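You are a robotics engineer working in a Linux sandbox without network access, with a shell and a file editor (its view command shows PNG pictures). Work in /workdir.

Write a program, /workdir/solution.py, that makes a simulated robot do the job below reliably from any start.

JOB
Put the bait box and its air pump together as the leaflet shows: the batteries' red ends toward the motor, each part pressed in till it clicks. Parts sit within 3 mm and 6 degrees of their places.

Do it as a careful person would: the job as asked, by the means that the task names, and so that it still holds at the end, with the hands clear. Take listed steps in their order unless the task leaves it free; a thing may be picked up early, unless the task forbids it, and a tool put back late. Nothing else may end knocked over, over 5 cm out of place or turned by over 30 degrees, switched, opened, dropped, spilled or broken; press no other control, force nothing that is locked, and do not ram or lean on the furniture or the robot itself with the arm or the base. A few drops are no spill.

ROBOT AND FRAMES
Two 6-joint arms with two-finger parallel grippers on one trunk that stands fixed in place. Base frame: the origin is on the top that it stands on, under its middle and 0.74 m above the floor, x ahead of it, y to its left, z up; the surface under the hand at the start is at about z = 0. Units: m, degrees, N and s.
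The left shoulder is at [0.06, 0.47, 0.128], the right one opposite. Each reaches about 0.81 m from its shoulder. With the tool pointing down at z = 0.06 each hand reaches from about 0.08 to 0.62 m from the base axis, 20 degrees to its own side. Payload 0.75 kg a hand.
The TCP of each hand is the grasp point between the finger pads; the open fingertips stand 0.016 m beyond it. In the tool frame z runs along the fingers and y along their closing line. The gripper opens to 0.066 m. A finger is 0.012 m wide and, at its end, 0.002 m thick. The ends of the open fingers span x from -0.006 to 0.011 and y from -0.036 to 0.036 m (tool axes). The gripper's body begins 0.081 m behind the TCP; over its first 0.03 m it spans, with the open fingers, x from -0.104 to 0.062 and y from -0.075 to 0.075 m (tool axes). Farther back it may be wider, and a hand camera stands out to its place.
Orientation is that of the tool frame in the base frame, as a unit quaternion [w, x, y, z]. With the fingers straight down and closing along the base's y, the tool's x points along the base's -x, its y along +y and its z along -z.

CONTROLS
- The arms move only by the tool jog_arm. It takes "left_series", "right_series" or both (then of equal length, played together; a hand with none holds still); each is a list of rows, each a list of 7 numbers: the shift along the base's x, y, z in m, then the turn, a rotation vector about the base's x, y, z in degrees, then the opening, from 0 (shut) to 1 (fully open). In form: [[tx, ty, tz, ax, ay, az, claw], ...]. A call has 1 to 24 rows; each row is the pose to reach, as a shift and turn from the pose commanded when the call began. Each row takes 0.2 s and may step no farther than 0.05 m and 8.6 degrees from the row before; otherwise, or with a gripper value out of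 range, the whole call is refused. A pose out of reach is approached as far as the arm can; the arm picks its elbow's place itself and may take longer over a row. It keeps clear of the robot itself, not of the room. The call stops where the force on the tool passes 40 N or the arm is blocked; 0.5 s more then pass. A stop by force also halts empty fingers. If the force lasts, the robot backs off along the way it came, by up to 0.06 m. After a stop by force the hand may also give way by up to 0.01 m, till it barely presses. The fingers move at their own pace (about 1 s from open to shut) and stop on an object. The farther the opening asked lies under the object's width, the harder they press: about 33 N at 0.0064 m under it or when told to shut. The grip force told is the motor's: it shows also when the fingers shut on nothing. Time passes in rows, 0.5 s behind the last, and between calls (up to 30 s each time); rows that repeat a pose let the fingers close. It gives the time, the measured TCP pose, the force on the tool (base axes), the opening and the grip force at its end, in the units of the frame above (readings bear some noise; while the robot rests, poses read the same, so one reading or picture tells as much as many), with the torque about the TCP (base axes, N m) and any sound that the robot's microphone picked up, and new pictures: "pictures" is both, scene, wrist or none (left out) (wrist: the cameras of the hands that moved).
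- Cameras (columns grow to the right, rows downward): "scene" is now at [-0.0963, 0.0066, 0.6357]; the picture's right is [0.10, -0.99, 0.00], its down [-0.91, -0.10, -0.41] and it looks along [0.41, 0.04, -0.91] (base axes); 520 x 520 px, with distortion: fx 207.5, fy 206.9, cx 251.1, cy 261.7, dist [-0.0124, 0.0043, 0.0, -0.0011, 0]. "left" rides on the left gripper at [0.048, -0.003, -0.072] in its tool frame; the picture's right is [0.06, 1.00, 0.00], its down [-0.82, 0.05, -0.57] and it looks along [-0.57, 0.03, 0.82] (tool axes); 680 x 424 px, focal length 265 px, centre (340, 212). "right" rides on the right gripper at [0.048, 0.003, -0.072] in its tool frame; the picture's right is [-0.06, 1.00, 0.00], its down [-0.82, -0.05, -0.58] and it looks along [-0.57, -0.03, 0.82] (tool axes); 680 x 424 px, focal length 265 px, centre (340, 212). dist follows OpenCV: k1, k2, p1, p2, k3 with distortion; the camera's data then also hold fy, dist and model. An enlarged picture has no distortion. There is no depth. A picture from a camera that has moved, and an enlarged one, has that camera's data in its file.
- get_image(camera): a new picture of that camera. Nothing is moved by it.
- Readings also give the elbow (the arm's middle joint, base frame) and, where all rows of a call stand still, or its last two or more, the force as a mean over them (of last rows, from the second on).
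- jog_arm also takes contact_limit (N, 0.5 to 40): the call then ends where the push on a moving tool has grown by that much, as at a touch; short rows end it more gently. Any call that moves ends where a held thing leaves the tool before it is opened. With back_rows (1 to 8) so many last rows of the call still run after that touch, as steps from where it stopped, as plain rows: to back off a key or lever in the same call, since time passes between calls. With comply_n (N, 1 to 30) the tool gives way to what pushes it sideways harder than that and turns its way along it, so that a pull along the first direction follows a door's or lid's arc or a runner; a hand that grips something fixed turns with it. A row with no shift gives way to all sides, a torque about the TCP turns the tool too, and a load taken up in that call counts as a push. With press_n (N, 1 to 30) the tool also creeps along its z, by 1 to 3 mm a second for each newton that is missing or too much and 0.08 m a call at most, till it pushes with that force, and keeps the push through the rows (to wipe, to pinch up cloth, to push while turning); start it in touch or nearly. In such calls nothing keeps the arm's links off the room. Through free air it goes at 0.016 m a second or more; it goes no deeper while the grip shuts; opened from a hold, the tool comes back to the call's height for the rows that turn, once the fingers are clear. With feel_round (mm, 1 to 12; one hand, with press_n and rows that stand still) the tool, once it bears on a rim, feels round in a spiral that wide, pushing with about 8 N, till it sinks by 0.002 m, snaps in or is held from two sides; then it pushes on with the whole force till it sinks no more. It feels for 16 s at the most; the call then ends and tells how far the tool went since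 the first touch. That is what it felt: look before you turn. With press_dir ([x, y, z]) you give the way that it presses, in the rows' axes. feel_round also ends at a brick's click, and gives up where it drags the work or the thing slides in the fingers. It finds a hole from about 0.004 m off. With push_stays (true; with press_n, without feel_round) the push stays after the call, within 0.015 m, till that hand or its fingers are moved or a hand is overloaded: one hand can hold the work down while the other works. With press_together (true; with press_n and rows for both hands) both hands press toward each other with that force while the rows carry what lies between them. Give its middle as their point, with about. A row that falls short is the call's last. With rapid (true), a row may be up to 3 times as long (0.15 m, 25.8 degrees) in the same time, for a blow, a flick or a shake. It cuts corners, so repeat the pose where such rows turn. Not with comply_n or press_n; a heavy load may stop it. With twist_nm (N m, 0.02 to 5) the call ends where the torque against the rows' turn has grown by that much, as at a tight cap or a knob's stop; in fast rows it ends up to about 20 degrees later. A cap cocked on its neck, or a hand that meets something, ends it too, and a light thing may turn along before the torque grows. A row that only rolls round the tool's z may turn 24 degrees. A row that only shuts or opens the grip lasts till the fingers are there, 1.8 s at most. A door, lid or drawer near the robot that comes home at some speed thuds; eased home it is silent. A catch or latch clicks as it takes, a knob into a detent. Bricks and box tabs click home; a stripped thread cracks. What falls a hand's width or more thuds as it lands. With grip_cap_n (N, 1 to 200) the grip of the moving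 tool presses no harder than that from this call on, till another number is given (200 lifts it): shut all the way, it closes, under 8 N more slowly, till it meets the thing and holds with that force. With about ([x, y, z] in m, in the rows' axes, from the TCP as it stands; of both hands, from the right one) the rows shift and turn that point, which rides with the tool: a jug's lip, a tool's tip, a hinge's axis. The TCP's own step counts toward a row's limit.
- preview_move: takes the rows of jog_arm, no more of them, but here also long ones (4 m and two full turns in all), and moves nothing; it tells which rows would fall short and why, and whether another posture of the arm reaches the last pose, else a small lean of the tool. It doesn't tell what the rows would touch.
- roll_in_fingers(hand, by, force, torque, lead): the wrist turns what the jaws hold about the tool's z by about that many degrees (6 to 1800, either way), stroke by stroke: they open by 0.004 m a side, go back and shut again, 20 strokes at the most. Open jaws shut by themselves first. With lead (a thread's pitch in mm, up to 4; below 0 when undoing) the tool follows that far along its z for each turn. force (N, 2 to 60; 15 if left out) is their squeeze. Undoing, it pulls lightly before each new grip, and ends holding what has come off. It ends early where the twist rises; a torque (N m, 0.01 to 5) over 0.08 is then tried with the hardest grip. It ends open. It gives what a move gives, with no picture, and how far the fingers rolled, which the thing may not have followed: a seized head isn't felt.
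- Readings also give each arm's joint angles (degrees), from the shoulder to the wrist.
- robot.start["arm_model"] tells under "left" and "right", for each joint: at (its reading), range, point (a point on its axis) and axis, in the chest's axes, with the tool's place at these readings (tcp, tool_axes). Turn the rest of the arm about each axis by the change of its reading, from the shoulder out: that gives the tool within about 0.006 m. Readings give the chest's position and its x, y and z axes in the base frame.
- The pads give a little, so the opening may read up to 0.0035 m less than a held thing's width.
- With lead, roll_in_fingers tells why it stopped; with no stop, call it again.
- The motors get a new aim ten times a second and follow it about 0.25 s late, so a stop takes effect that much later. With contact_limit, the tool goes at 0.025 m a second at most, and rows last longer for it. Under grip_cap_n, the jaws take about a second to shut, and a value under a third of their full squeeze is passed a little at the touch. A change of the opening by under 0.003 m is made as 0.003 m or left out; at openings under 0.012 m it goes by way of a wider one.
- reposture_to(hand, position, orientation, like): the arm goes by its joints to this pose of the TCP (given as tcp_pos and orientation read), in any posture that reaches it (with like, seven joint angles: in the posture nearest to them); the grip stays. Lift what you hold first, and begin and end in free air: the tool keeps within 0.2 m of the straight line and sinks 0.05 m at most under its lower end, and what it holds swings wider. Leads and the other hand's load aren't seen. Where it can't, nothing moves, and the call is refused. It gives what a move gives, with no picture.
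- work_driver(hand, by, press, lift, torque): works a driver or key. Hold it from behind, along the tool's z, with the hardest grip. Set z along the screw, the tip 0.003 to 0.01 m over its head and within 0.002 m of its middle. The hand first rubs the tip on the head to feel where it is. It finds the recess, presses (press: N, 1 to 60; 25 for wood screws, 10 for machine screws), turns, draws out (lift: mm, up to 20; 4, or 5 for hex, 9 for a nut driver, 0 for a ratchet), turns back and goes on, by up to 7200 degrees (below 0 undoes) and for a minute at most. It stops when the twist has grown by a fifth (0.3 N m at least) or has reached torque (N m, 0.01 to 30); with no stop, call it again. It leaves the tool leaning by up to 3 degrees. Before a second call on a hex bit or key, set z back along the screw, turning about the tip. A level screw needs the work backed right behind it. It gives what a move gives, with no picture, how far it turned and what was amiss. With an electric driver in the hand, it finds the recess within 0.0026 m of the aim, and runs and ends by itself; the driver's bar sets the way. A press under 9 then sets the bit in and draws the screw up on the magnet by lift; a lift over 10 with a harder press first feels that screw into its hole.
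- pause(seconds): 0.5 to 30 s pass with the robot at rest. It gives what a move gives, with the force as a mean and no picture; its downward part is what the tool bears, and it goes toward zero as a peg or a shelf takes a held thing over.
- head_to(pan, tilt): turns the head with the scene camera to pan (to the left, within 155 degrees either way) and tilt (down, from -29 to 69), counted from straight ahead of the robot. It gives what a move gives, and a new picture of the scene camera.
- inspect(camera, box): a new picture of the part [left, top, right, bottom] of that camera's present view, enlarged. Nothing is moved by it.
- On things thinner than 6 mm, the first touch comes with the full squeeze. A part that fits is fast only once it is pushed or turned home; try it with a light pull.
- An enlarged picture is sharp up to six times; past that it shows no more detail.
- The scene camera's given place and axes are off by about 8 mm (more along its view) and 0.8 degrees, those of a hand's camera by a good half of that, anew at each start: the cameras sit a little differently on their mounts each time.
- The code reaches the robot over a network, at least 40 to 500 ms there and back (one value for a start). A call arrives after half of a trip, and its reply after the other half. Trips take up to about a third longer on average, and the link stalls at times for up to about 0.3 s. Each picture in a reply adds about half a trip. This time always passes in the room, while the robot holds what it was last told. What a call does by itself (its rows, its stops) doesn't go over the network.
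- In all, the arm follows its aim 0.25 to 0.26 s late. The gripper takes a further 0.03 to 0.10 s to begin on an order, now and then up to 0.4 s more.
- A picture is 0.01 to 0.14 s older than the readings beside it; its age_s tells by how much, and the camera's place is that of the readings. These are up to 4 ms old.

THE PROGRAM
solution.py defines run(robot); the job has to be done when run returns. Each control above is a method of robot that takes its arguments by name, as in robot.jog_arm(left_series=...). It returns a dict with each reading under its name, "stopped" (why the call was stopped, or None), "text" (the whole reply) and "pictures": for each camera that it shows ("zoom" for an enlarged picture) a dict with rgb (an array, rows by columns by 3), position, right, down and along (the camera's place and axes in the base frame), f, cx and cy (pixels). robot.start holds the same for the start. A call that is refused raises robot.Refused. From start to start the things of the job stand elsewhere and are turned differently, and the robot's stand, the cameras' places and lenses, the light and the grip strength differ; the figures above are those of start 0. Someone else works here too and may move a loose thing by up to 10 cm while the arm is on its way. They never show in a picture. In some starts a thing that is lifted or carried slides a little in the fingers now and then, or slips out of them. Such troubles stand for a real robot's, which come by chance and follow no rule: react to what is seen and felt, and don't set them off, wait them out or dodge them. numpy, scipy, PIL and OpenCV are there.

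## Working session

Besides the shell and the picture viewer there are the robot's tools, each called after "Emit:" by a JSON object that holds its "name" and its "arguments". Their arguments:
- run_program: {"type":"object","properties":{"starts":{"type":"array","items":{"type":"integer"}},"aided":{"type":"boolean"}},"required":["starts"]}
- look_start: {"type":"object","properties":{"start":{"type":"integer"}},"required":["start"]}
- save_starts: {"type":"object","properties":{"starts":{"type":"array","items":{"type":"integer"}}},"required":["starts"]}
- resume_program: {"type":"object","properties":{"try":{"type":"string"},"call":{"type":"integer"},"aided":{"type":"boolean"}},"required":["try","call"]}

Start 0 reads:
clock: 0.0
left_tcp_pos: [0.3949, 0.4696, 0.2032]
left_orientation: [-0.007, 0.0, 1.0, 0.001]
left_force: [0.1, -0.4, 0.1]
left_ft_torque: [-0.01, -0.04, 0.0]
left_grip_width: 0.0659
left_gripper_force: 0.1
left_joint angles: [0.2, -3.8, 0.0, 99.2, -0.1, 85.4, 0.1]
left_elbow: [0.099, 0.4699, 0.431]
right_tcp_pos: [0.2918, -0.4403, 0.3692]
right_orientation: [-0.006, -0.001, 1.0, 0.0]
right_force: [0.7, 0.2, 0.1]
right_ft_torque: [0.0, 0.0, -0.01]
right_grip_width: 0.0659
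right_gripper_force: 0.1
right_joint angles: [7.3, -17.1, 0.0, 80.0, 0.1, 117.8, 7.2]
right_elbow: [0.0289, -0.4739, 0.4321]
chest position: [0.0, -0.0002, 0.128]
chest axes: [[1.0, 0.0004, 0.0], [-0.0004, 1.0, 0.0], [0.0, 0.0, 1.0]]
head pan, tilt: [6.0, 65.7]
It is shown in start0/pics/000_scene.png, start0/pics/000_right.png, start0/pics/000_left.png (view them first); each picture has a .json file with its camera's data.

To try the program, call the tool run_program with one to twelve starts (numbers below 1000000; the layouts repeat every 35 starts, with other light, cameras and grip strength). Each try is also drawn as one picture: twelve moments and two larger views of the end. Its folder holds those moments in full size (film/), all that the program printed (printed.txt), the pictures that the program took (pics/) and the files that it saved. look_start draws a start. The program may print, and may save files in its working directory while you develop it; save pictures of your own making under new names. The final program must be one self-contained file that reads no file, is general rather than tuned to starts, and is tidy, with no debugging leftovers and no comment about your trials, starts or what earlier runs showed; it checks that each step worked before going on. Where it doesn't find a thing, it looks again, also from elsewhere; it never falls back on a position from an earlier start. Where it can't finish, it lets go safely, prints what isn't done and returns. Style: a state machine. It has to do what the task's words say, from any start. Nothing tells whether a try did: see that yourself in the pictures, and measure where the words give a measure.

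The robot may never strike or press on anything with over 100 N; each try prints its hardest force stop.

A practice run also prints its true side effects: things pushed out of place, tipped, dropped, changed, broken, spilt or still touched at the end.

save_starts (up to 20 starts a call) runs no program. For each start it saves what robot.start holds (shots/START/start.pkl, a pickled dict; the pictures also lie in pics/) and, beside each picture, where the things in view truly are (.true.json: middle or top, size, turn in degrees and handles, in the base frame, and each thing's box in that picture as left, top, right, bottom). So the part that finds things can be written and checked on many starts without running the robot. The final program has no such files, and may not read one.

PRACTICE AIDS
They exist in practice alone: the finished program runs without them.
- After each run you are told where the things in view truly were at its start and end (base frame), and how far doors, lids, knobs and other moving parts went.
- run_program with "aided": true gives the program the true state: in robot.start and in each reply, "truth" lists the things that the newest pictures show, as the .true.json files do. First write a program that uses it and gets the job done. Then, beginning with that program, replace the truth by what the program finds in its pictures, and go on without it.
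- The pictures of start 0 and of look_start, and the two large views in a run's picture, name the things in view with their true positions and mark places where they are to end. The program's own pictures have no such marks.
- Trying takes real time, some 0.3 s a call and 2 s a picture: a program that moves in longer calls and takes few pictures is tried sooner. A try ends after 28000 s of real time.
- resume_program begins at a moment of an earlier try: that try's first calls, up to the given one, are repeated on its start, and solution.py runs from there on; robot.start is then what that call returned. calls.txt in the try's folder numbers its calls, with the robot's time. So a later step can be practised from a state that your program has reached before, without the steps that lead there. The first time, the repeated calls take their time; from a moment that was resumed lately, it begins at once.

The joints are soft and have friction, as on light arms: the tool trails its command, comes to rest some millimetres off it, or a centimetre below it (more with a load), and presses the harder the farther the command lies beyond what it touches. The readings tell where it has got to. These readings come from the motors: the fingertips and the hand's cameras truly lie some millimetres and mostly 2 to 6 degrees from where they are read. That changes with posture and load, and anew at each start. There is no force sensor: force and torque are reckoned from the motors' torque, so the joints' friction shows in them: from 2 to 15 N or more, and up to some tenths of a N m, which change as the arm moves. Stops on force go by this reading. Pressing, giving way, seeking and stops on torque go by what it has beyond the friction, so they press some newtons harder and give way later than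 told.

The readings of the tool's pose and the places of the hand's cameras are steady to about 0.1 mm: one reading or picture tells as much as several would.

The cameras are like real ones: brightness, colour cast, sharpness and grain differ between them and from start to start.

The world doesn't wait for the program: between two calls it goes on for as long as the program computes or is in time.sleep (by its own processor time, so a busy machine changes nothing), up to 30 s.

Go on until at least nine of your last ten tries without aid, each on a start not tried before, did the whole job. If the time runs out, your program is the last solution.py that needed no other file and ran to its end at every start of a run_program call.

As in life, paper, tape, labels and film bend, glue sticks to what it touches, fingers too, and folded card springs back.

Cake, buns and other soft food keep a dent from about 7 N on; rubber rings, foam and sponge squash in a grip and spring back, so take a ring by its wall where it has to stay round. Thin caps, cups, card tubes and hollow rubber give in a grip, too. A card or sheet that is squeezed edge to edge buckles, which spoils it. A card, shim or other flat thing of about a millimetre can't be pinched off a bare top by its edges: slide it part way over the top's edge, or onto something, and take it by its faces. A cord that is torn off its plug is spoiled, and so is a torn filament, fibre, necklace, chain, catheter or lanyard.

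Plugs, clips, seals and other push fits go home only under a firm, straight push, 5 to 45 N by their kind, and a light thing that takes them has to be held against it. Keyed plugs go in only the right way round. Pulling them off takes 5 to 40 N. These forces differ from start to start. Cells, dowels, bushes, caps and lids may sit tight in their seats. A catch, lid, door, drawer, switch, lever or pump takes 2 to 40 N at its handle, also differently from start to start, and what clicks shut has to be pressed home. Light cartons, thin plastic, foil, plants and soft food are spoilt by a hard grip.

```bash
cd /workdir; ls -laR . | head -50; nproc; free -g; python3 -c "import cv2, numpy, scipy; print(cv2.__version__, numpy.__version__, scipy.__version__)"
```

```text
.:
total 16
drwxr-xr-x  4 agent agent 4096 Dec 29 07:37 .
drwxr-xr-x 22 root  root  4096 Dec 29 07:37 ..
drwxr-xr-x  2 agent agent 4096 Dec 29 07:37 pics
drwxr-xr-x  3 agent agent 4096 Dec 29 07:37 start0

./pics:
total 8
drwxr-xr-x 2 agent agent 4096 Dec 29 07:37 .
drwxr-xr-x 4 agent agent 4096 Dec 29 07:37 ..

./start0:
total 12
drwxr-xr-x 3 agent agent 4096 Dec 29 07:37 .
drwxr-xr-x 4 agent agent 4096 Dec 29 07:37 ..
drwxr-xr-x 2 agent agent 4096 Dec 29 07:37 pics

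./start0/pics:
total 1176
drwxr-xr-x 2 agent agent   4096 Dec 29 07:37 .
drwxr-xr-x 3 agent agent   4096 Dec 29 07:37 ..
-rw-r--r-- 1 agent agent    197 Jan  1  1970 000_left.json
-rw-r--r-- 1 agent agent 392016 Jan  1  1970 000_left.png
-rw-r--r-- 1 agent agent    199 Jan  1  1970 000_right.json
-rw-r--r-- 1 agent agent 379215 Jan  1  1970 000_right.png
-rw-r--r-- 1 agent agent    274 Jan  1  1970 000_scene.json
-rw-r--r-- 1 agent agent 408679 Jan  1  1970 000_scene.png
2
               total        used        free      shared  buff/cache   available
Mem:               3           0           3           0           0           3
Swap:              0           0           0
4.12.0 2.3.5 1.16.1
```

View /workdir/start0/pics/000_scene.png

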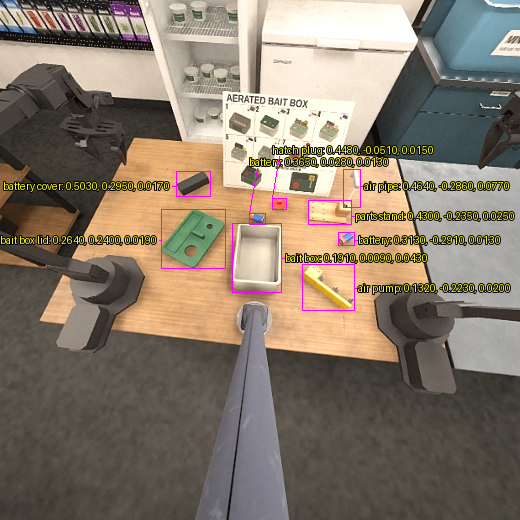

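View /workdir/start0/pics/000_right.png

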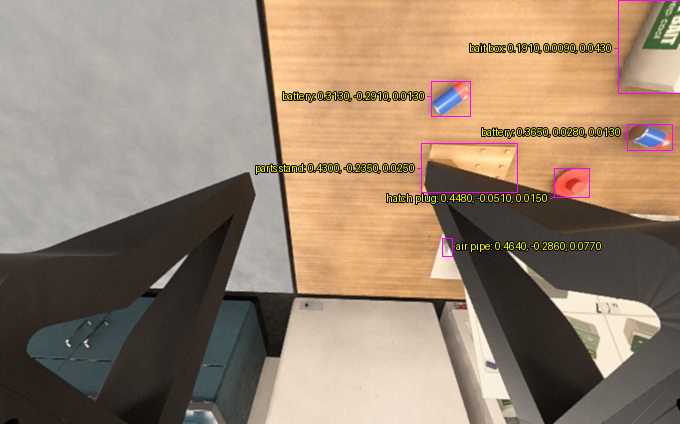

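View /workdir/start0/pics/000_left.png

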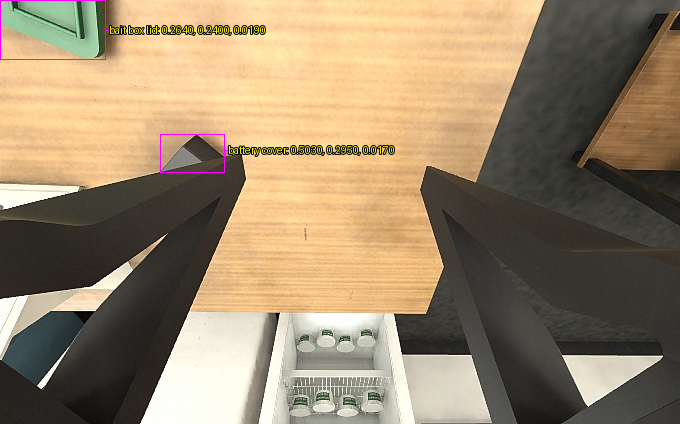

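```bash
cd /workdir; cat start0/pics/*.json; cat > solution.py <<'EOF'
import numpy as np
from PIL import Image
def run(robot):
    s = robot.start
    for k,v in s.items():
        if k!='pictures': print(k, v)
    print({k:{a:(b if a!='rgb' else b.shape) for a,b in v.items()} for k,v in s['pictures'].items()})
    print([m for m in dir(robot) if not m.startswith('_')])
    boxes = dict(leaf=[215,85,365,205], l1=[220,95,290,150], l2=[285,95,355,150], l3=[220,135,290,195], l4=[285,135,355,200],
      lid=[150,195,235,280], box=[215,215,300,300], pump=[290,250,365,325], stand=[295,160,375,240], cover=[165,155,225,215], bat=[240,185,300,245])
    for k,b in boxes.items():
        r = robot.inspect(camera='scene', box=b)
        p = r['pictures']['zoom']
        print(k, r['text'], {a:(b if a!='rgb' else b.shape) for a,b in p.items()})
        Image.fromarray(p['rgb']).save('z_%s.png'%k)
EOF
```

```text
{"position": [0.3489, 0.4672, 0.2754], "right": [-0.0591, 0.9982, 0.001], "down": [0.8245, 0.0482, 0.5637], "along": [0.5627, 0.0342, -0.8259], "f": 265.2, "cx": 340.0, "cy": 212.0, "age_s": 0.071}{"position": [0.244, -0.4379, 0.4419], "right": [0.059, 0.9982, -0.0014], "down": [0.8234, -0.0478, 0.5655], "along": [0.5644, -0.0345, -0.8248], "f": 265.2, "cx": 340.0, "cy": 212.0, "age_s": 0.078}{"position": [-0.0963, 0.0066, 0.6357], "right": [0.1046, -0.9945, 0.0], "down": [-0.9067, -0.0953, -0.4108], "along": [0.4086, 0.043, -0.9117], "f": 207.5, "cx": 251.1, "cy": 261.7, "fy": 206.9, "dist": [-0.0124, 0.0043, 0.0, -0.0011, 0], "model": "radial", "age_s": 0.077}
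```

Emit:
{"name": "run_program", "arguments": {"starts": [0], "aided": true}}

```text
start 0: the program ran to its end; ended at 5 s after 11 calls; force stops 0; side effects: none; picture: runs/001_start0/film.png
truly, at the start (base frame, m): bait box middle [0.191, 0.009, 0.043], turned -178.0 degrees; bait box lid middle [0.264, 0.24, 0.019], turned -22.0 degrees; air pump middle [0.132, -0.223, 0.02], turned 55.0 degrees; battery middle [0.365, 0.028, 0.013], turned 72.0 degrees; battery middle [0.313, -0.291, 0.013], turned 130.0 degrees; battery cover middle [0.503, 0.295, 0.017], turned -48.0 degrees; air pipe middle [0.464, -0.286, 0.077], turned -91.0 degrees; hatch plug middle [0.448, -0.051, 0.015], turned 121.0 degrees; parts stand middle [0.43, -0.235, 0.025], turned -91.0 degrees
truly, at the end (base frame, m): bait box middle [0.191, 0.009, 0.043], turned -178.0 degrees; bait box lid middle [0.264, 0.24, 0.019], turned -22.0 degrees; air pump middle [0.132, -0.223, 0.02], turned 55.0 degrees; battery middle [0.365, 0.028, 0.013], turned 72.0 degrees; battery middle [0.313, -0.291, 0.013], turned 130.0 degrees; battery cover middle [0.503, 0.295, 0.017], turned -48.0 degrees; air pipe middle [0.464, -0.286, 0.077], turned -91.0 degrees; hatch plug middle [0.448, -0.051, 0.015], turned 121.0 degrees; parts stand middle [0.43, -0.235, 0.025], turned -91.0 degrees
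 (520, 520, 3)}
l3 7.40 times; it has an f, cx and cy of its own {'position': array([-0.0963,  0.0066,  0.6357]), 'right': array([ 0.1042, -0.9946,  0.    ]), 'down': array([-0.9067, -0.095 , -0.4108]), 'along': array([ 0.4086,  0.0428, -0.9117]), 'f': 1534.7, 'cx': 229.9, 'cy': 979.9, 'age_s': 0.094, 'rgb': (520, 520, 3)}
l4 7.34 times; it has an f, cx and cy of its own {'position': array([-0.0963,  0.0066,  0.6357]), 'right': array([ 0.1042, -0.9946,  0.    ]), 'down': array([-0.9067, -0.095 , -0.4108]), 'along': array([ 0.4086,  0.0428, -0.9117]), 'f': 1523.7, 'cx': -249.6, 'cy': 957.6, 'age_s': 0.091, 'rgb': (520, 520, 3)}
lid 6.08 times; it has an f, cx and cy of its own {'position': array([-0.0963,  0.0066,  0.6357]), 'right': array([ 0.1042, -0.9946,  0.    ]), 'down': array([-0.9067, -0.095 , -0.4108]), 'along': array([ 0.4086,  0.0428, -0.9117]), 'f': 1261.7, 'cx': 616.8, 'cy': 407.9, 'age_s': 0.074, 'rgb': (520, 520, 3)}
box 6.09 times; it has an f, cx and cy of its own {'position': array([-0.0963,  0.0066,  0.6357]), 'right': array([ 0.1042, -0.9946,  0.    ]), 'down': array([-0.9067, -0.095 , -0.4108]), 'along': array([ 0.4086,  0.0428, -0.9117]), 'f': 1264.2, 'cx': 220.5, 'cy': 285.7, 'age_s': 0.081, 'rgb': (520, 520, 3)}
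pump 6.87 times; it has an f, cx and cy of its own {'position': array([-0.0963,  0.0066,  0.6357]), 'right': array([ 0.1042, -0.9946,  0.    ]), 'down': array([-0.9067, -0.095 , -0.4108]), 'along': array([ 0.4086,  0.0428, -0.9117]), 'f': 1425.1, 'cx': -267.6, 'cy': 81.1, 'age_s': 0.074, 'rgb': (520, 520, 3)}
stand 6.42 times; it has an f, cx and cy of its own {'position': array([-0.0963,  0.0066,  0.6357]), 'right': array([ 0.1042, -0.9946,  0.    ]), 'down': array([-0.9067, -0.095 , -0.4108]), 'along': array([ 0.4086,  0.0428, -0.9117]), 'f': 1331.5, 'cx': -282.1, 'cy': 659.5, 'age_s': 0.068, 'rgb': (520, 520, 3)}
cover 8.59 times; it has an f, cx and cy of its own {'position': array([-0.0963,  0.0066,  0.6357]), 'right': array([ 0.1042, -0.9946,  0.    ]), 'down': array([-0.9067, -0.095 , -0.4108]), 'along': array([ 0.4086,  0.0428, -0.9117]), 'f': 1783.3, 'cx': 743.2, 'cy': 923.0, 'age_s': 0.095, 'rgb': (520, 520, 3)}
bat 8.61 times; it has an f, cx and cy of its own {'position': array([-0.0963,  0.0066,  0.6357]), 'right': array([ 0.1042, -0.9946,  0.    ]), 'down': array([-0.9067, -0.095 , -0.4108]), 'along': array([ 0.4086,  0.0428, -0.9117]), 'f': 1785.8, 'cx': 96.3, 'cy': 663.9, 'age_s': 0.078, 'rgb': (520, 520, 3)}
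```

Emit:
{"name": "save_starts", "arguments": {"starts": [0,1,2,3,4,5,6,7,8,9,10,11,12,13,14,15,16,17,18,19]}}

```text
shots/0: start.pkl, pics/000_scene.true.json, pics/000_right.true.json, pics/000_left.true.json
shots/1: start.pkl, pics/000_scene.true.json, pics/000_right.true.json, pics/000_left.true.json
shots/2: start.pkl, pics/000_scene.true.json, pics/000_right.true.json, pics/000_left.true.json
shots/3: start.pkl, pics/000_scene.true.json, pics/000_right.true.json, pics/000_left.true.json
shots/4: start.pkl, pics/000_scene.true.json, pics/000_right.true.json, pics/000_left.true.json
shots/5: start.pkl, pics/000_scene.true.json, pics/000_right.true.json, pics/000_left.true.json
shots/6: start.pkl, pics/000_scene.true.json, pics/000_right.true.json, pics/000_left.true.json
shots/7: start.pkl, pics/000_scene.true.json, pics/000_right.true.json, pics/000_left.true.json
shots/8: start.pkl, pics/000_scene.true.json, pics/000_right.true.json, pics/000_left.true.json
shots/9: start.pkl, pics/000_scene.true.json, pics/000_right.true.json, pics/000_left.true.json
shots/10: start.pkl, pics/000_scene.true.json, pics/000_right.true.json, pics/000_left.true.json
shots/11: start.pkl, pics/000_scene.true.json, pics/000_right.true.json, pics/000_left.true.json
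shots/12: start.pkl, pics/000_scene.true.json, pics/000_right.true.json, pics/000_left.true.json
shots/13: start.pkl, pics/000_scene.true.json, pics/000_right.true.json, pics/000_left.true.json
shots/14: start.pkl, pics/000_scene.true.json, pics/000_right.true.json, pics/000_left.true.json
shots/15: start.pkl, pics/000_scene.true.json, pics/000_right.true.json, pics/000_left.true.json
shots/16: start.pkl, pics/000_scene.true.json, pics/000_right.true.json, pics/000_left.true.json
shots/17: start.pkl, pics/000_scene.true.json, pics/000_right.true.json, pics/000_left.true.json
shots/18: start.pkl, pics/000_scene.true.json, pics/000_right.true.json, pics/000_left.true.json
shots/19: start.pkl, pics/000_scene.true.json, pics/000_right.true.json, pics/000_left.true.json
```

```bash
cd /workdir; ls -R runs/001_start0 | head -80; head -c 9000 runs/001_start0/printed.txt; cat shots/0/pics/000_scene.true.json
```

```text
runs/001_start0:
calls.txt
film
film.png
pics
printed.txt
solution.py
z_bat.png
z_box.png
z_cover.png
z_l1.png
z_l2.png
z_l3.png
z_l4.png
z_leaf.png
z_lid.png
z_pump.png
z_stand.png

runs/001_start0/film:
00_0s.png
01_0s.png
02_0s.png
03_0s.png
04_0s.png
05_0s.png
06_5s.png
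07_5s.png
08_5s.png
09_5s.png
10_5s.png
11_5s.png

runs/001_start0/pics:
000_left.json
000_left.png
000_right.json
000_right.png
000_scene.json
000_scene.png
001_zoom.json
001_zoom.png
002_zoom.json
002_zoom.png
003_zoom.json
003_zoom.png
004_zoom.json
004_zoom.png
005_zoom.json
005_zoom.png
006_zoom.json
006_zoom.png
007_zoom.json
007_zoom.png
008_zoom.json
008_zoom.png
009_zoom.json
009_zoom.png
010_zoom.json
010_zoom.png
011_zoom.json
011_zoom.png
stopped None
text clock: 0.0
left_tcp_pos: [0.3949, 0.4696, 0.2032]
left_orientation: [-0.007, 0.0, 1.0, 0.001]
left_force: [0.1, -0.4, 0.1]
left_ft_torque: [-0.01, -0.04, 0.0]
left_grip_width: 0.0659
left_gripper_force: 0.1
left_joint angles: [0.2, -3.8, 0.0, 99.2, -0.1, 85.4, 0.1]
left_elbow: [0.099, 0.4699, 0.431]
right_tcp_pos: [0.2918, -0.4403, 0.3692]
right_orientation: [-0.006, -0.001, 1.0, 0.0]
right_force: [0.7, 0.2, 0.1]
right_ft_torque: [0.0, 0.0, -0.01]
right_grip_width: 0.0659
right_gripper_force: 0.1
right_joint angles: [7.3, -17.1, 0.0, 80.0, 0.1, 117.8, 7.2]
right_elbow: [0.0289, -0.4739, 0.4321]
chest position: [0.0, -0.0002, 0.128]
chest axes: [[1.0, 0.0004, 0.0], [-0.0004, 1.0, 0.0], [0.0, 0.0, 1.0]]
head pan, tilt: [6.0, 65.7]
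clock 0.0
left_tcp_pos [0.3949, 0.4696, 0.2032]
left_orientation [-0.007, 0.0, 1.0, 0.001]
left_force [0.1, -0.4, 0.1]
left_ft_torque [-0.01, -0.04, 0.0]
left_grip_width 0.0659
left_gripper_force 0.1
left_joint angles [0.2, -3.8, 0.0, 99.2, -0.1, 85.4, 0.1]
left_elbow [0.099, 0.4699, 0.431]
right_tcp_pos [0.2918, -0.4403, 0.3692]
right_orientation [-0.006, -0.001, 1.0, 0.0]
right_force [0.7, 0.2, 0.1]
right_ft_torque [0.0, 0.0, -0.01]
right_grip_width 0.0659
right_gripper_force 0.1
right_joint angles [7.3, -17.1, 0.0, 80.0, 0.1, 117.8, 7.2]
right_elbow [0.0289, -0.4739, 0.4321]
chest position [0.0, -0.0002, 0.128]
chest axes [[1.0, 0.0004, 0.0], [-0.0004, 1.0, 0.0], [0.0, 0.0, 1.0]]
head pan, tilt [6.0, 65.7]
truth [{'name': 'bait box', 'centre': [0.191, 0.009, 0.043], 'size': [0.2, 0.14, 0.085], 'yaw': -178.0, 'tilt': 0, 'foot_top_z': [0.0, 0.085]}, {'name': 'bait box lid', 'centre': [0.264, 0.24, 0.019], 'size': [0.202, 0.142, 0.038], 'yaw': -22.0, 'tilt': 0, 'foot_top_z': [0.0, 0.038]}, {'name': 'air pump', 'centre': [0.132, -0.223, 0.02], 'size': [0.164, 0.04, 0.055], 'yaw': 55.0, 'tilt': 90, 'foot_top_z': [0.0, 0.04]}, {'name': 'battery', 'centre': [0.365, 0.028, 0.013], 'size': [0.05, 0.026, 0.026], 'yaw': 72.0, 'tilt': 0, 'foot_top_z': [0.0, 0.026]}, {'name': 'battery', 'centre': [0.313, -0.291, 0.013], 'size': [0.05, 0.026, 0.026], 'yaw': 130.0, 'tilt': 43, 'foot_top_z': [-0.005, 0.031]}, {'name': 'battery cover', 'centre': [0.503, 0.295, 0.017], 'size': [0.12, 0.04, 0.033], 'yaw': -48.0, 'tilt': 0, 'foot_top_z': [0.0, 0.033]}, {'name': 'air pipe', 'centre': [0.464, -0.286, 0.077], 'size': [0.016, 0.081, 0.14], 'yaw': -91.0, 'tilt': 3, 'foot_top_z': [0.005, 0.149]}, {'name': 'hatch plug', 'centre': [0.448, -0.051, 0.015], 'size': [0.054, 0.054, 0.029], 'yaw': 121.0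, 'tilt': 0, 'foot_top_z': [0.0, 0.029]}, {'name': 'parts stand', 'centre': [0.43, -0.235, 0.025], 'size': [0.14, 0.09, 0.05], 'yaw': -91.0, 'tilt': 0, 'foot_top_z': [0.0, 0.05]}]
arm_model {'left': {'at': [0.16, -3.83, 0.0, 99.24, -0.07, 85.43, 0.09], 'range': [[-175.0, 175.0], [-104.0, 70.0], [0.0, 0.0], [2.0, 178.0], [-175.0, 175.0], [-105.0, 126.0], [-175.0, 175.0]], 'point': [[0.06, 0.47, -0.048], [0.06, 0.47, 0.0], [0.06, 0.47, 0.0], [0.0994, 0.4699, 0.3033], [0.2985, 0.4694, 0.2845], [0.3981, 0.4691, 0.275], [0.3965, 0.4692, 0.1703]], 'axis': [[0.0, 0.0, -1.0], [0.0027, 1.0, 0.0], [0.0, 0.0, 0.0], [0.0027, 1.0, 0.0], [-0.9955, 0.0027, 0.0944], [0.0028, 1.0, 0.0013], [0.0148, -0.0013, 0.9999]], 'slides': [False, False, False, False, False, False, False], 'tcp': [0.3952, 0.4693, 0.0753], 'tool_axes': [[-0.9999, 0.0004, 0.014], [0.0004, 1.0, 0.0013], [-0.014, 0.0013, -0.9999]]}, 'right': {'at': [7.25, -17.07, 0.0, 80.0, 0.11, 117.79, 7.19], 'range': [[-175.0, 175.0], [-104.0, 70.0], [0.0, 0.0], [2.0, 178.0], [-175.0, 175.0], [-105.0, 126.0], [-175.0, 175.0]], 'point': [[0.06, -0.47, -0.048], [0.06, -0.47, 0.0], [0.06, -0.47, 0.0], [0.0291, -0.4739, 0.3043], [0.2057, -0.4515, 0.3953], [0.2941, -0.4402, 0.4409], [0.2927, -0.4402, 0.3361]], 'axis': [[0.0, 0.0, 1.0], [-0.1263, 0.992, 0.0], [0.0, 0.0, 0.0], [-0.1263, 0.992, 0.0], [0.8833, 0.1124, 0.4552], [-0.1271, 0.9919, 0.0017], [-0.0126, 0.0001, -0.9999]], 'slides': [False, False, False, False, False, False, False], 'tcp': [0.2916, -0.4402, 0.2411], 'tool_axes': [[-0.9999, -0.0013, 0.0118], [-0.0013, 1.0, 0.0001], [-0.0118, 0.0001, -0.9999]]}}
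{'scene': {'position': array([-0.0963,  0.0066,  0.6357]), 'right': array([ 0.1046, -0.9945,  0.    ]), 'down': array([-0.9067, -0.0953, -0.4108]), 'along': array([ 0.4086,  0.043 , -0.9117]), 'f': 207.5, 'cx': 251.1, 'cy': 261.7, 'fy': 206.9, 'dist': array([-0.0124,  0.0043,  0.    , -0.0011,  0.    ]), 'model': 'radial', 'age_s': 0.077, 'rgb': (520, 520, 3)}, 'right': {'position': array([ 0.244 , -0.4379,  0.4419]), 'right': array([ 0.059 ,  0.9982, -0.0014]), 'down': array([ 0.8234, -0.0478,  0.5655]), 'along': array([ 0.5644, -0.0345, -0.8248]), 'f': 265.2, 'cx': 340.0, 'cy': 212.0, 'age_s': 0.078, 'rgb': (424, 680, 3)}, 'left': {'position': array([0.3489, 0.4672, 0.2754]), 'right': array([-0.0591,  0.9982,  0.001 ]), 'down': array([0.8245, 0.0482, 0.5637]), 'along': array([ 0.5627,  0.0342, -0.8259]), 'f': 265.2, 'cx': 340.0, 'cy': 212.0, 'age_s': 0.071, 'rgb': (424, 680, 3)}}
['Refused', 'start']
leaf 3.43 times; it has an f, cx and cy of its own {'position': array([-0.0963,  0.0066,  0.6357]), 'right': array([ 0.1042, -0.9946,  0.    ]), 'down': array([-0.9067, -0.095 , -0.4108]), 'along': array([ 0.4086,  0.0428, -0.9117]), 'f': 712.5, 'cx': 124.1, 'cy': 665.0, 'age_s': 0.073, 'rgb': (520, 520, 3)}
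l1 7.37 times; it has an f, cx and cy of its own {'position': array([-0.0963,  0.0066,  0.6357]), 'right': array([ 0.1042, -0.9946,  0.    ]), 'down': array([-0.9067, -0.095 , -0.4108]), 'along': array([ 0.4086,  0.0428, -0.9117]), 'f': 1529.2, 'cx': 229.7, 'cy': 1294.6, 'age_s': 0.08, 'rgb': (520, 520, 3)}
l2 7.33 times; it has an f, cx and cy of its own {'position': array([-0.0963,  0.0066,  0.6357]), 'right': array([ 0.1042, -0.9946,  0.    ]), 'down': array([-0.9067, -0.095 , -0.4108]), 'along': array([ 0.4086,  0.0428, -0.9117]), 'f': 1521.9, 'cx': -250.5, 'cy': 1291.2, 'age_s': 0.087, 'rgb': (520, 520, 3)}
l3 7.40 times; it has an f, cx and cy of its own {'position': array([-0.0963,  0.0066,  0.6357]), 'right': array([ 0.1042, -0.9946,  0.    ]), 'down': array([-0.9067, -0.095 , -0.4108]), 'along': array([ 0.4086,  0.0428, -0.9117]), 'f': 1534.7, 'cx': 229.9, 'cy': 979.9, 'age_s': 0.094, 'rgb': (520, 520, 3)}
l4 7.34 times; it has an f, cx and cy of its own {'position': array([-0.0963,  0.0066,  0.6357]), 'right': array([ 0.1042, -0.9946,  0.    ]), 'down': array([-0.9067, -0.095 , -0.4108]), 'along': array([ 0.4086,  0.0428, -0.9117]), 'f': 1523.7, 'cx': -249.6, 'cy': 957.6, 'age_s': 0.091, 'rgb': (520, 520, 3)}
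lid 6.08 times; it has an f, cx and cy of its own {'position': array([-0.0963,  0.0066,  0.6357]), 'right': array([ 0.1042, -0.9946,  0.    ]), 'down': array([-0.9067, -0.095 , -0.4108]), 'along': array([ 0.4086,  0.0428, -0.9117]), 'f': 1261.7, 'cx': 616.8, 'cy': 407.9, 'age_s': 0.074, 'rgb': (520, 520, 3)}
box 6.09 times; it has an f, cx and cy of its own {'position': array([-0.0963,  0.0066,  0.6357]), 'right': array([ 0.1042, -0.9946,  0.    ]), 'down': array([-0.9067, -0.095 , -0.4108]), 'along': array([ 0.4086,  0.0428, -0.9117]), 'f': 1264.2, 'cx': 220.5, 'cy': 285.7, 'age_s': 0.081, 'rgb': (520, 520, 3)}
pump 6.87 times; it has an f, cx and cy of its own {'position': array([-0.0963,  0.0066,  0.6357]), 'right': array([ 0.1042, -0.9946,  0.    ]), 'down': array([-0.9067, -0.095 , -0.4108]), 'along': array([ 0.4086,  0.0428, -0.9117]), 'f': 1425.1, 'cx': -267.6, 'cy': 81.1, 'age_s': 0.074, 'rgb': (520, 520, 3)}
stand 6.42 times; it has an f, cx and cy of its own {'position': array([-0.0963,  0.0066,  0.6357]), 'right': array([ 0.1042, -0.9946,  0.    ]), 'down': array([-0.9067, -0.095 , -0.4108]), 'along': array([ 0.4086,  0.0428, -0.9117]), 'f': 1331.5, 'cx': -282.1, 'cy': 659.5, 'age_s': 0.068, 'rgb': (520, 520, 3)}
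cover 8.59 times; it has an f, cx and cy of its own {'position': array([-0.0963,  0.0066,  0.6357]), 'right': array([ 0.1042, -0.9946,  0.    ]), 'down': array([-0.9067, -0.095 , -0.4108]), 'along': array([ 0.4086,  0.0428, -0.9117]), 'f': 1783.3, 'cx': 743.2, 'cy': 923.0, 'age_s': 0.095, 'rgb': (520, 520, 3)}
bat 8.61 times; it has an f, cx and cy of its own {'position': array([-0.0963,  0.0066,  0.6357]), 'right': array([ 0.1042, -0.9946,  0.    ]), 'down': array([-0.9067, -0.095 , -0.4108]), 'along': array([ 0.4086,  0.0428, -0.9117]), 'f': 1785.8, 'cx': 96.3, 'cy': 663.9, 'age_s': 0.078, 'rgb': (520, 520, 3)}
{"time_s": 0.0, "things": [{"name": "bait box", "centre": [0.191, 0.009, 0.043], "size": [0.2, 0.14, 0.085], "yaw": -178.0, "tilt": 0, "foot_top_z": [0.0, 0.085], "box": [232, 223, 281, 292]}, {"name": "bait box lid", "centre": [0.264, 0.24, 0.019], "size": [0.202, 0.142, 0.038], "yaw": -22.0, "tilt": 0, "foot_top_z": [0.0, 0.038], "box": [161, 209, 225, 268]}, {"name": "air pump", "centre": [0.132, -0.223, 0.02], "size": [0.164, 0.04, 0.055], "yaw": 55.0, "tilt": 90, "foot_top_z": [0.0, 0.04], "box": [302, 264, 354, 310]}, {"name": "battery", "centre": [0.365, 0.028, 0.013], "size": [0.05, 0.026, 0.026], "yaw": 72.0, "tilt": 0, "foot_top_z": [0.0, 0.026], "box": [249, 213, 265, 224]}, {"name": "battery", "centre": [0.313, -0.291, 0.013], "size": [0.05, 0.026, 0.026], "yaw": 130.0, "tilt": 43, "foot_top_z": [-0.005, 0.031], "box": [338, 232, 354, 245]}, {"name": "battery cover", "centre": [0.503, 0.295, 0.017], "size": [0.12, 0.04, 0.033], "yaw": -48.0, "tilt": 0, "foot_top_z": [0.0, 0.033], "box": [176, 171, 210, 196]}, {"name": "air pipe", "centre": [0.464, -0.286, 0.077], "size": [0.016, 0.081, 0.14], "yaw": -91.0, "tilt": 3, "foot_top_z": [0.005, 0.149], "box":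 [343, 169, 360, 207]}, {"name": "hatch plug", "centre": [0.448, -0.051, 0.015], "size": [0.054, 0.054, 0.029], "yaw": 121.0, "tilt": 0, "foot_top_z": [0.0, 0.029], "box": [272, 198, 286, 209]}, {"name": "parts stand", "centre": [0.43, -0.235, 0.025], "size": [0.14, 0.09, 0.05], "yaw": -91.0, "tilt": 0, "foot_top_z": [0.0, 0.05], "box": [308, 200, 351, 224]}]}
```

View /workdir/runs/001_start0/z_leaf.png

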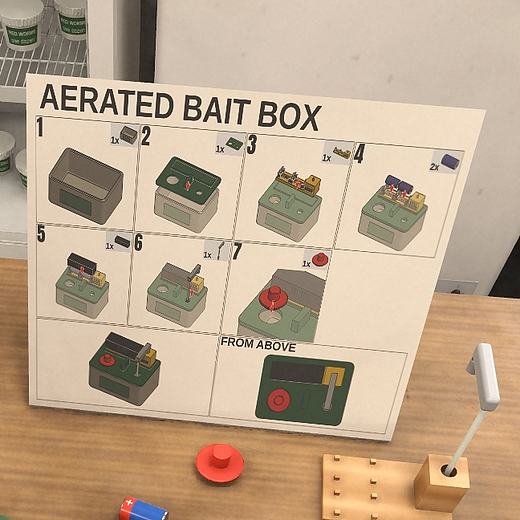

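```bash
cd /workdir; mkdir -p v; cat > mont.py <<'EOF'
import sys
from PIL import Image
def mont(files, out, cols=2, scale=1.0):
    ims=[Image.open(f).convert('RGB') for f in files]
    ims=[i.resize((int(i.width*scale),int(i.height*scale)),Image.LANCZOS) if scale!=1 else i for i in ims]
    w=max(i.width for i in ims);h=max(i.height for i in ims)
    rows=(len(ims)+cols-1)//cols
    M=Image.new('RGB',(w*cols,h*rows))
    for k,i in enumerate(ims): M.paste(i,((k%cols)*w,(k//cols)*h))
    M.save(out)
if __name__=='__main__':
    mont(sys.argv[4:],sys.argv[1],int(sys.argv[2]),float(sys.argv[3]))
EOF
R=runs/001_start0; python3 mont.py v/a.png 2 1.3 $R/z_l1.png $R/z_l2.png $R/z_l3.png $R/z_l4.png;  python3 mont.py v/b.png 3 1 $R/z_lid.png $R/z_box.png $R/z_pump.png $R/z_stand.png $R/z_cover.png $R/z_bat.png
```

```text
(no output)
```

View /workdir/v/a.png

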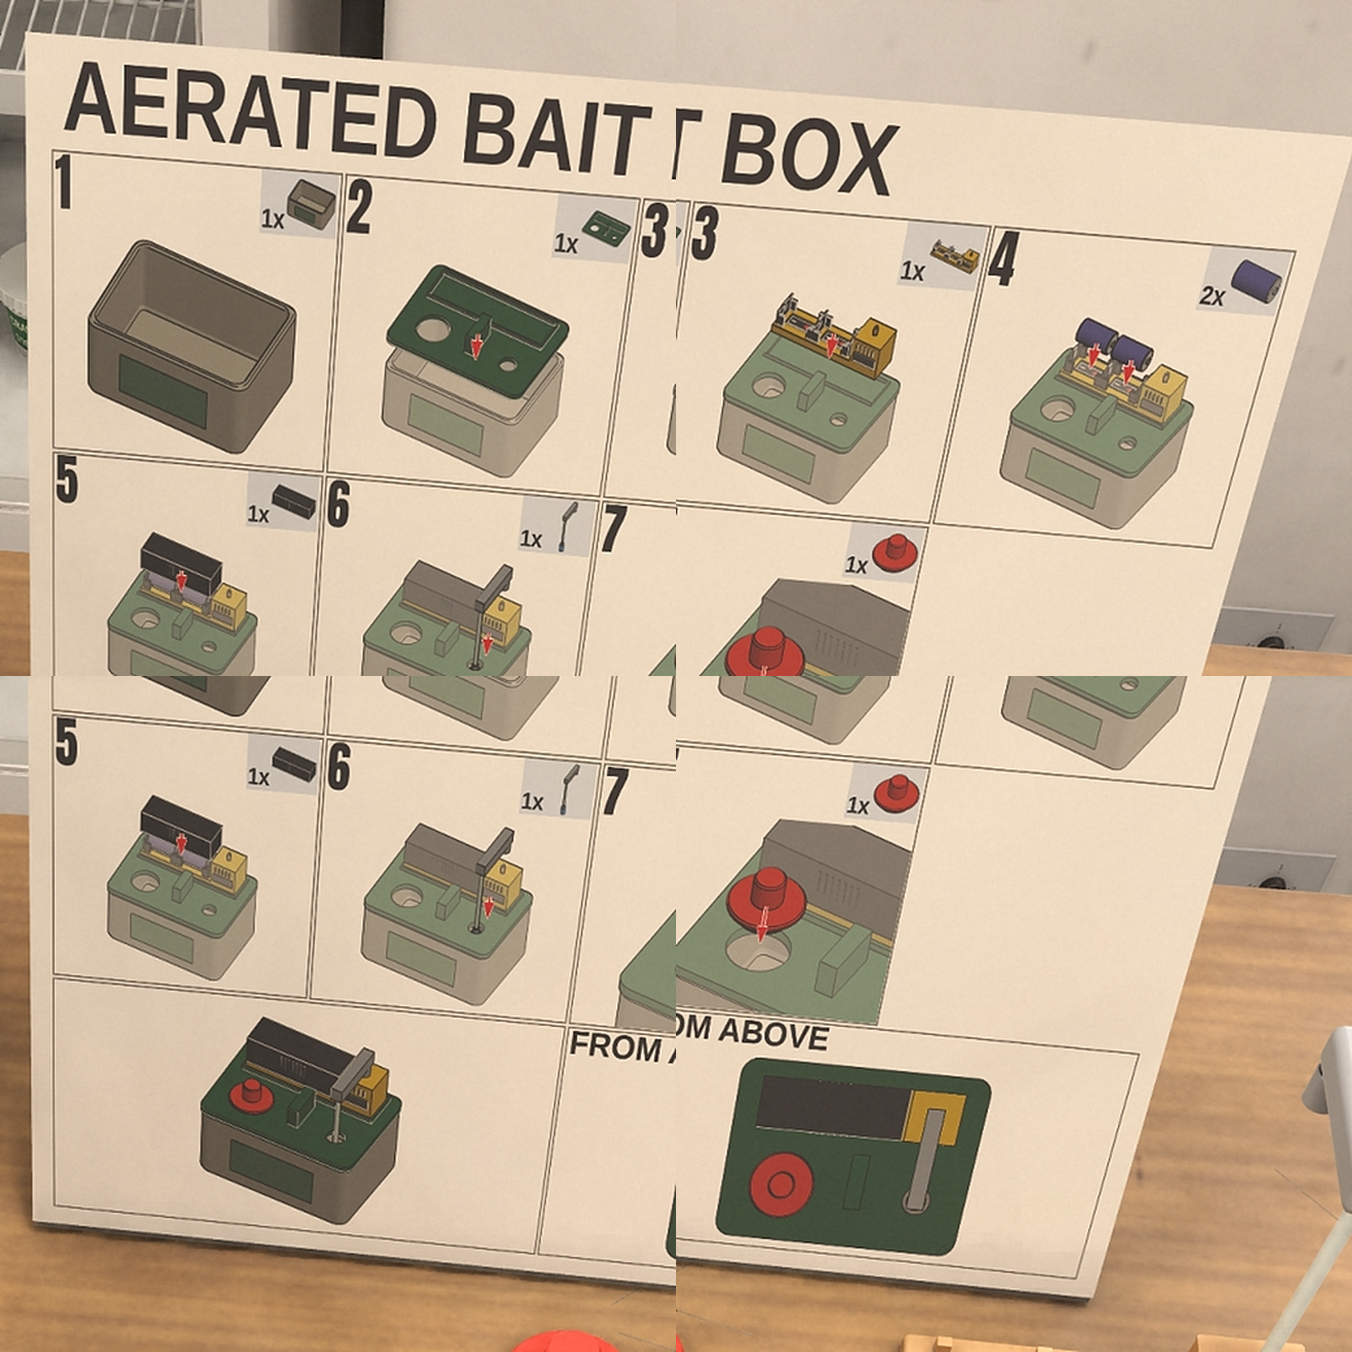

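View /workdir/v/b.png

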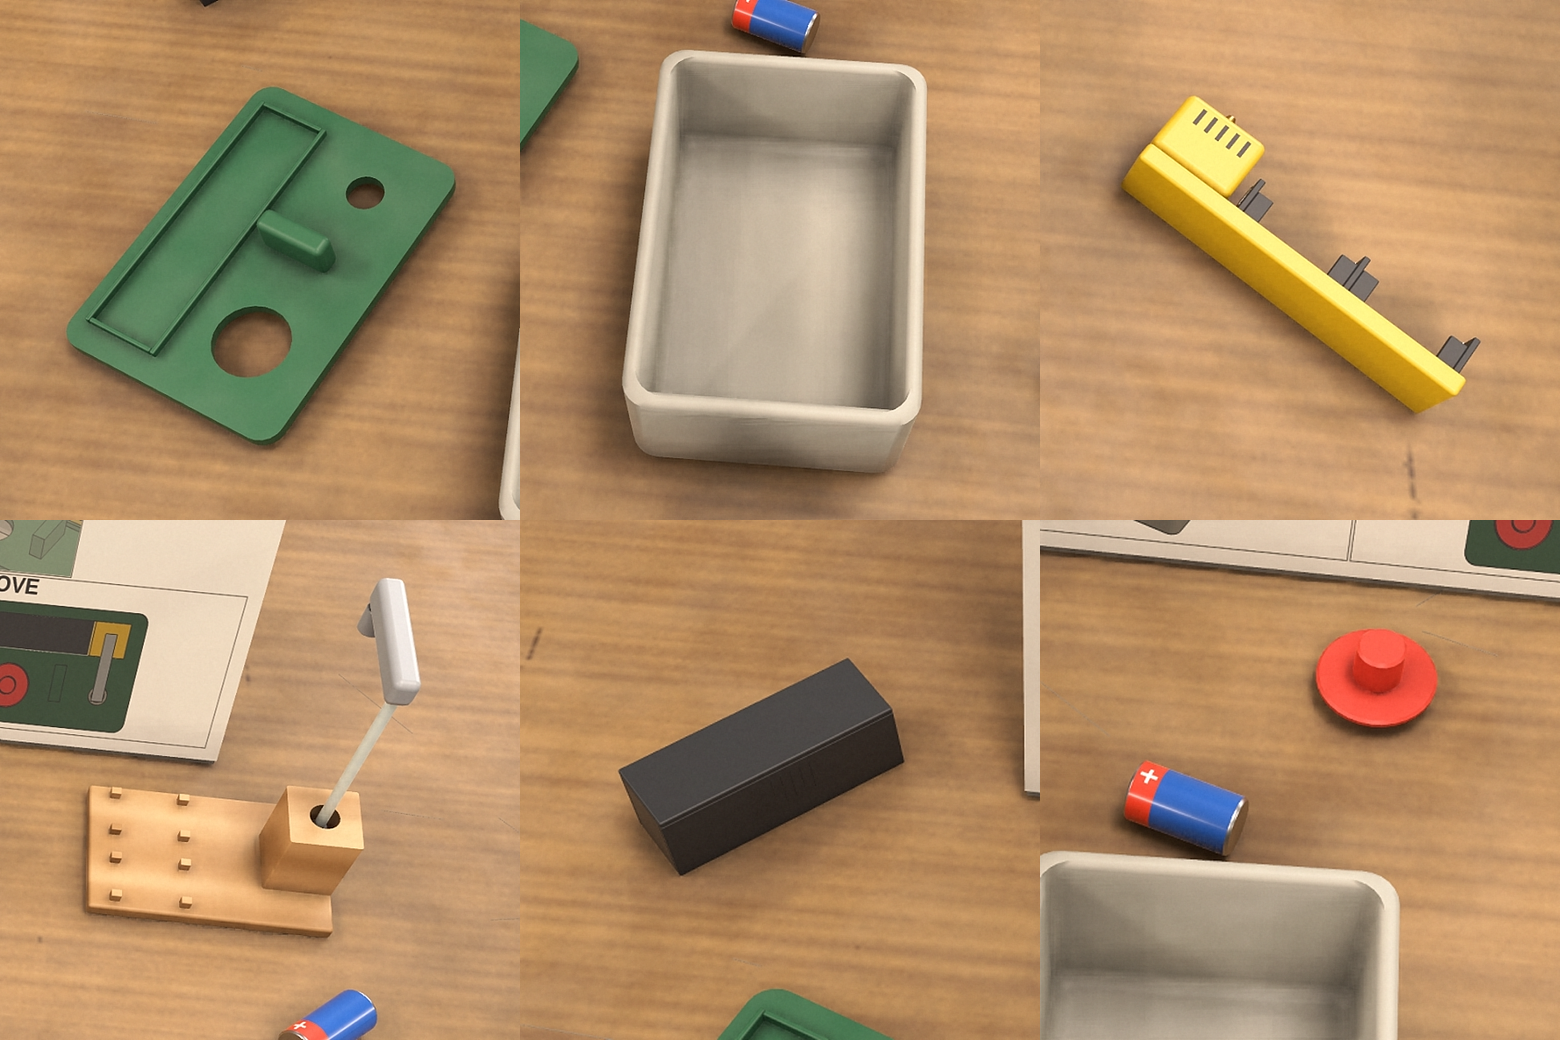

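Emit:
{"name": "save_starts", "arguments": {"starts": [20,21,22,23,24]}}

```text
shots/20: start.pkl, pics/000_scene.true.json, pics/000_right.true.json, pics/000_left.true.json
shots/21: start.pkl, pics/000_scene.true.json, pics/000_right.true.json, pics/000_left.true.json
shots/22: start.pkl, pics/000_scene.true.json, pics/000_right.true.json, pics/000_left.true.json
shots/23: start.pkl, pics/000_scene.true.json, pics/000_right.true.json, pics/000_left.true.json
shots/24: start.pkl, pics/000_scene.true.json, pics/000_right.true.json, pics/000_left.true.json
```

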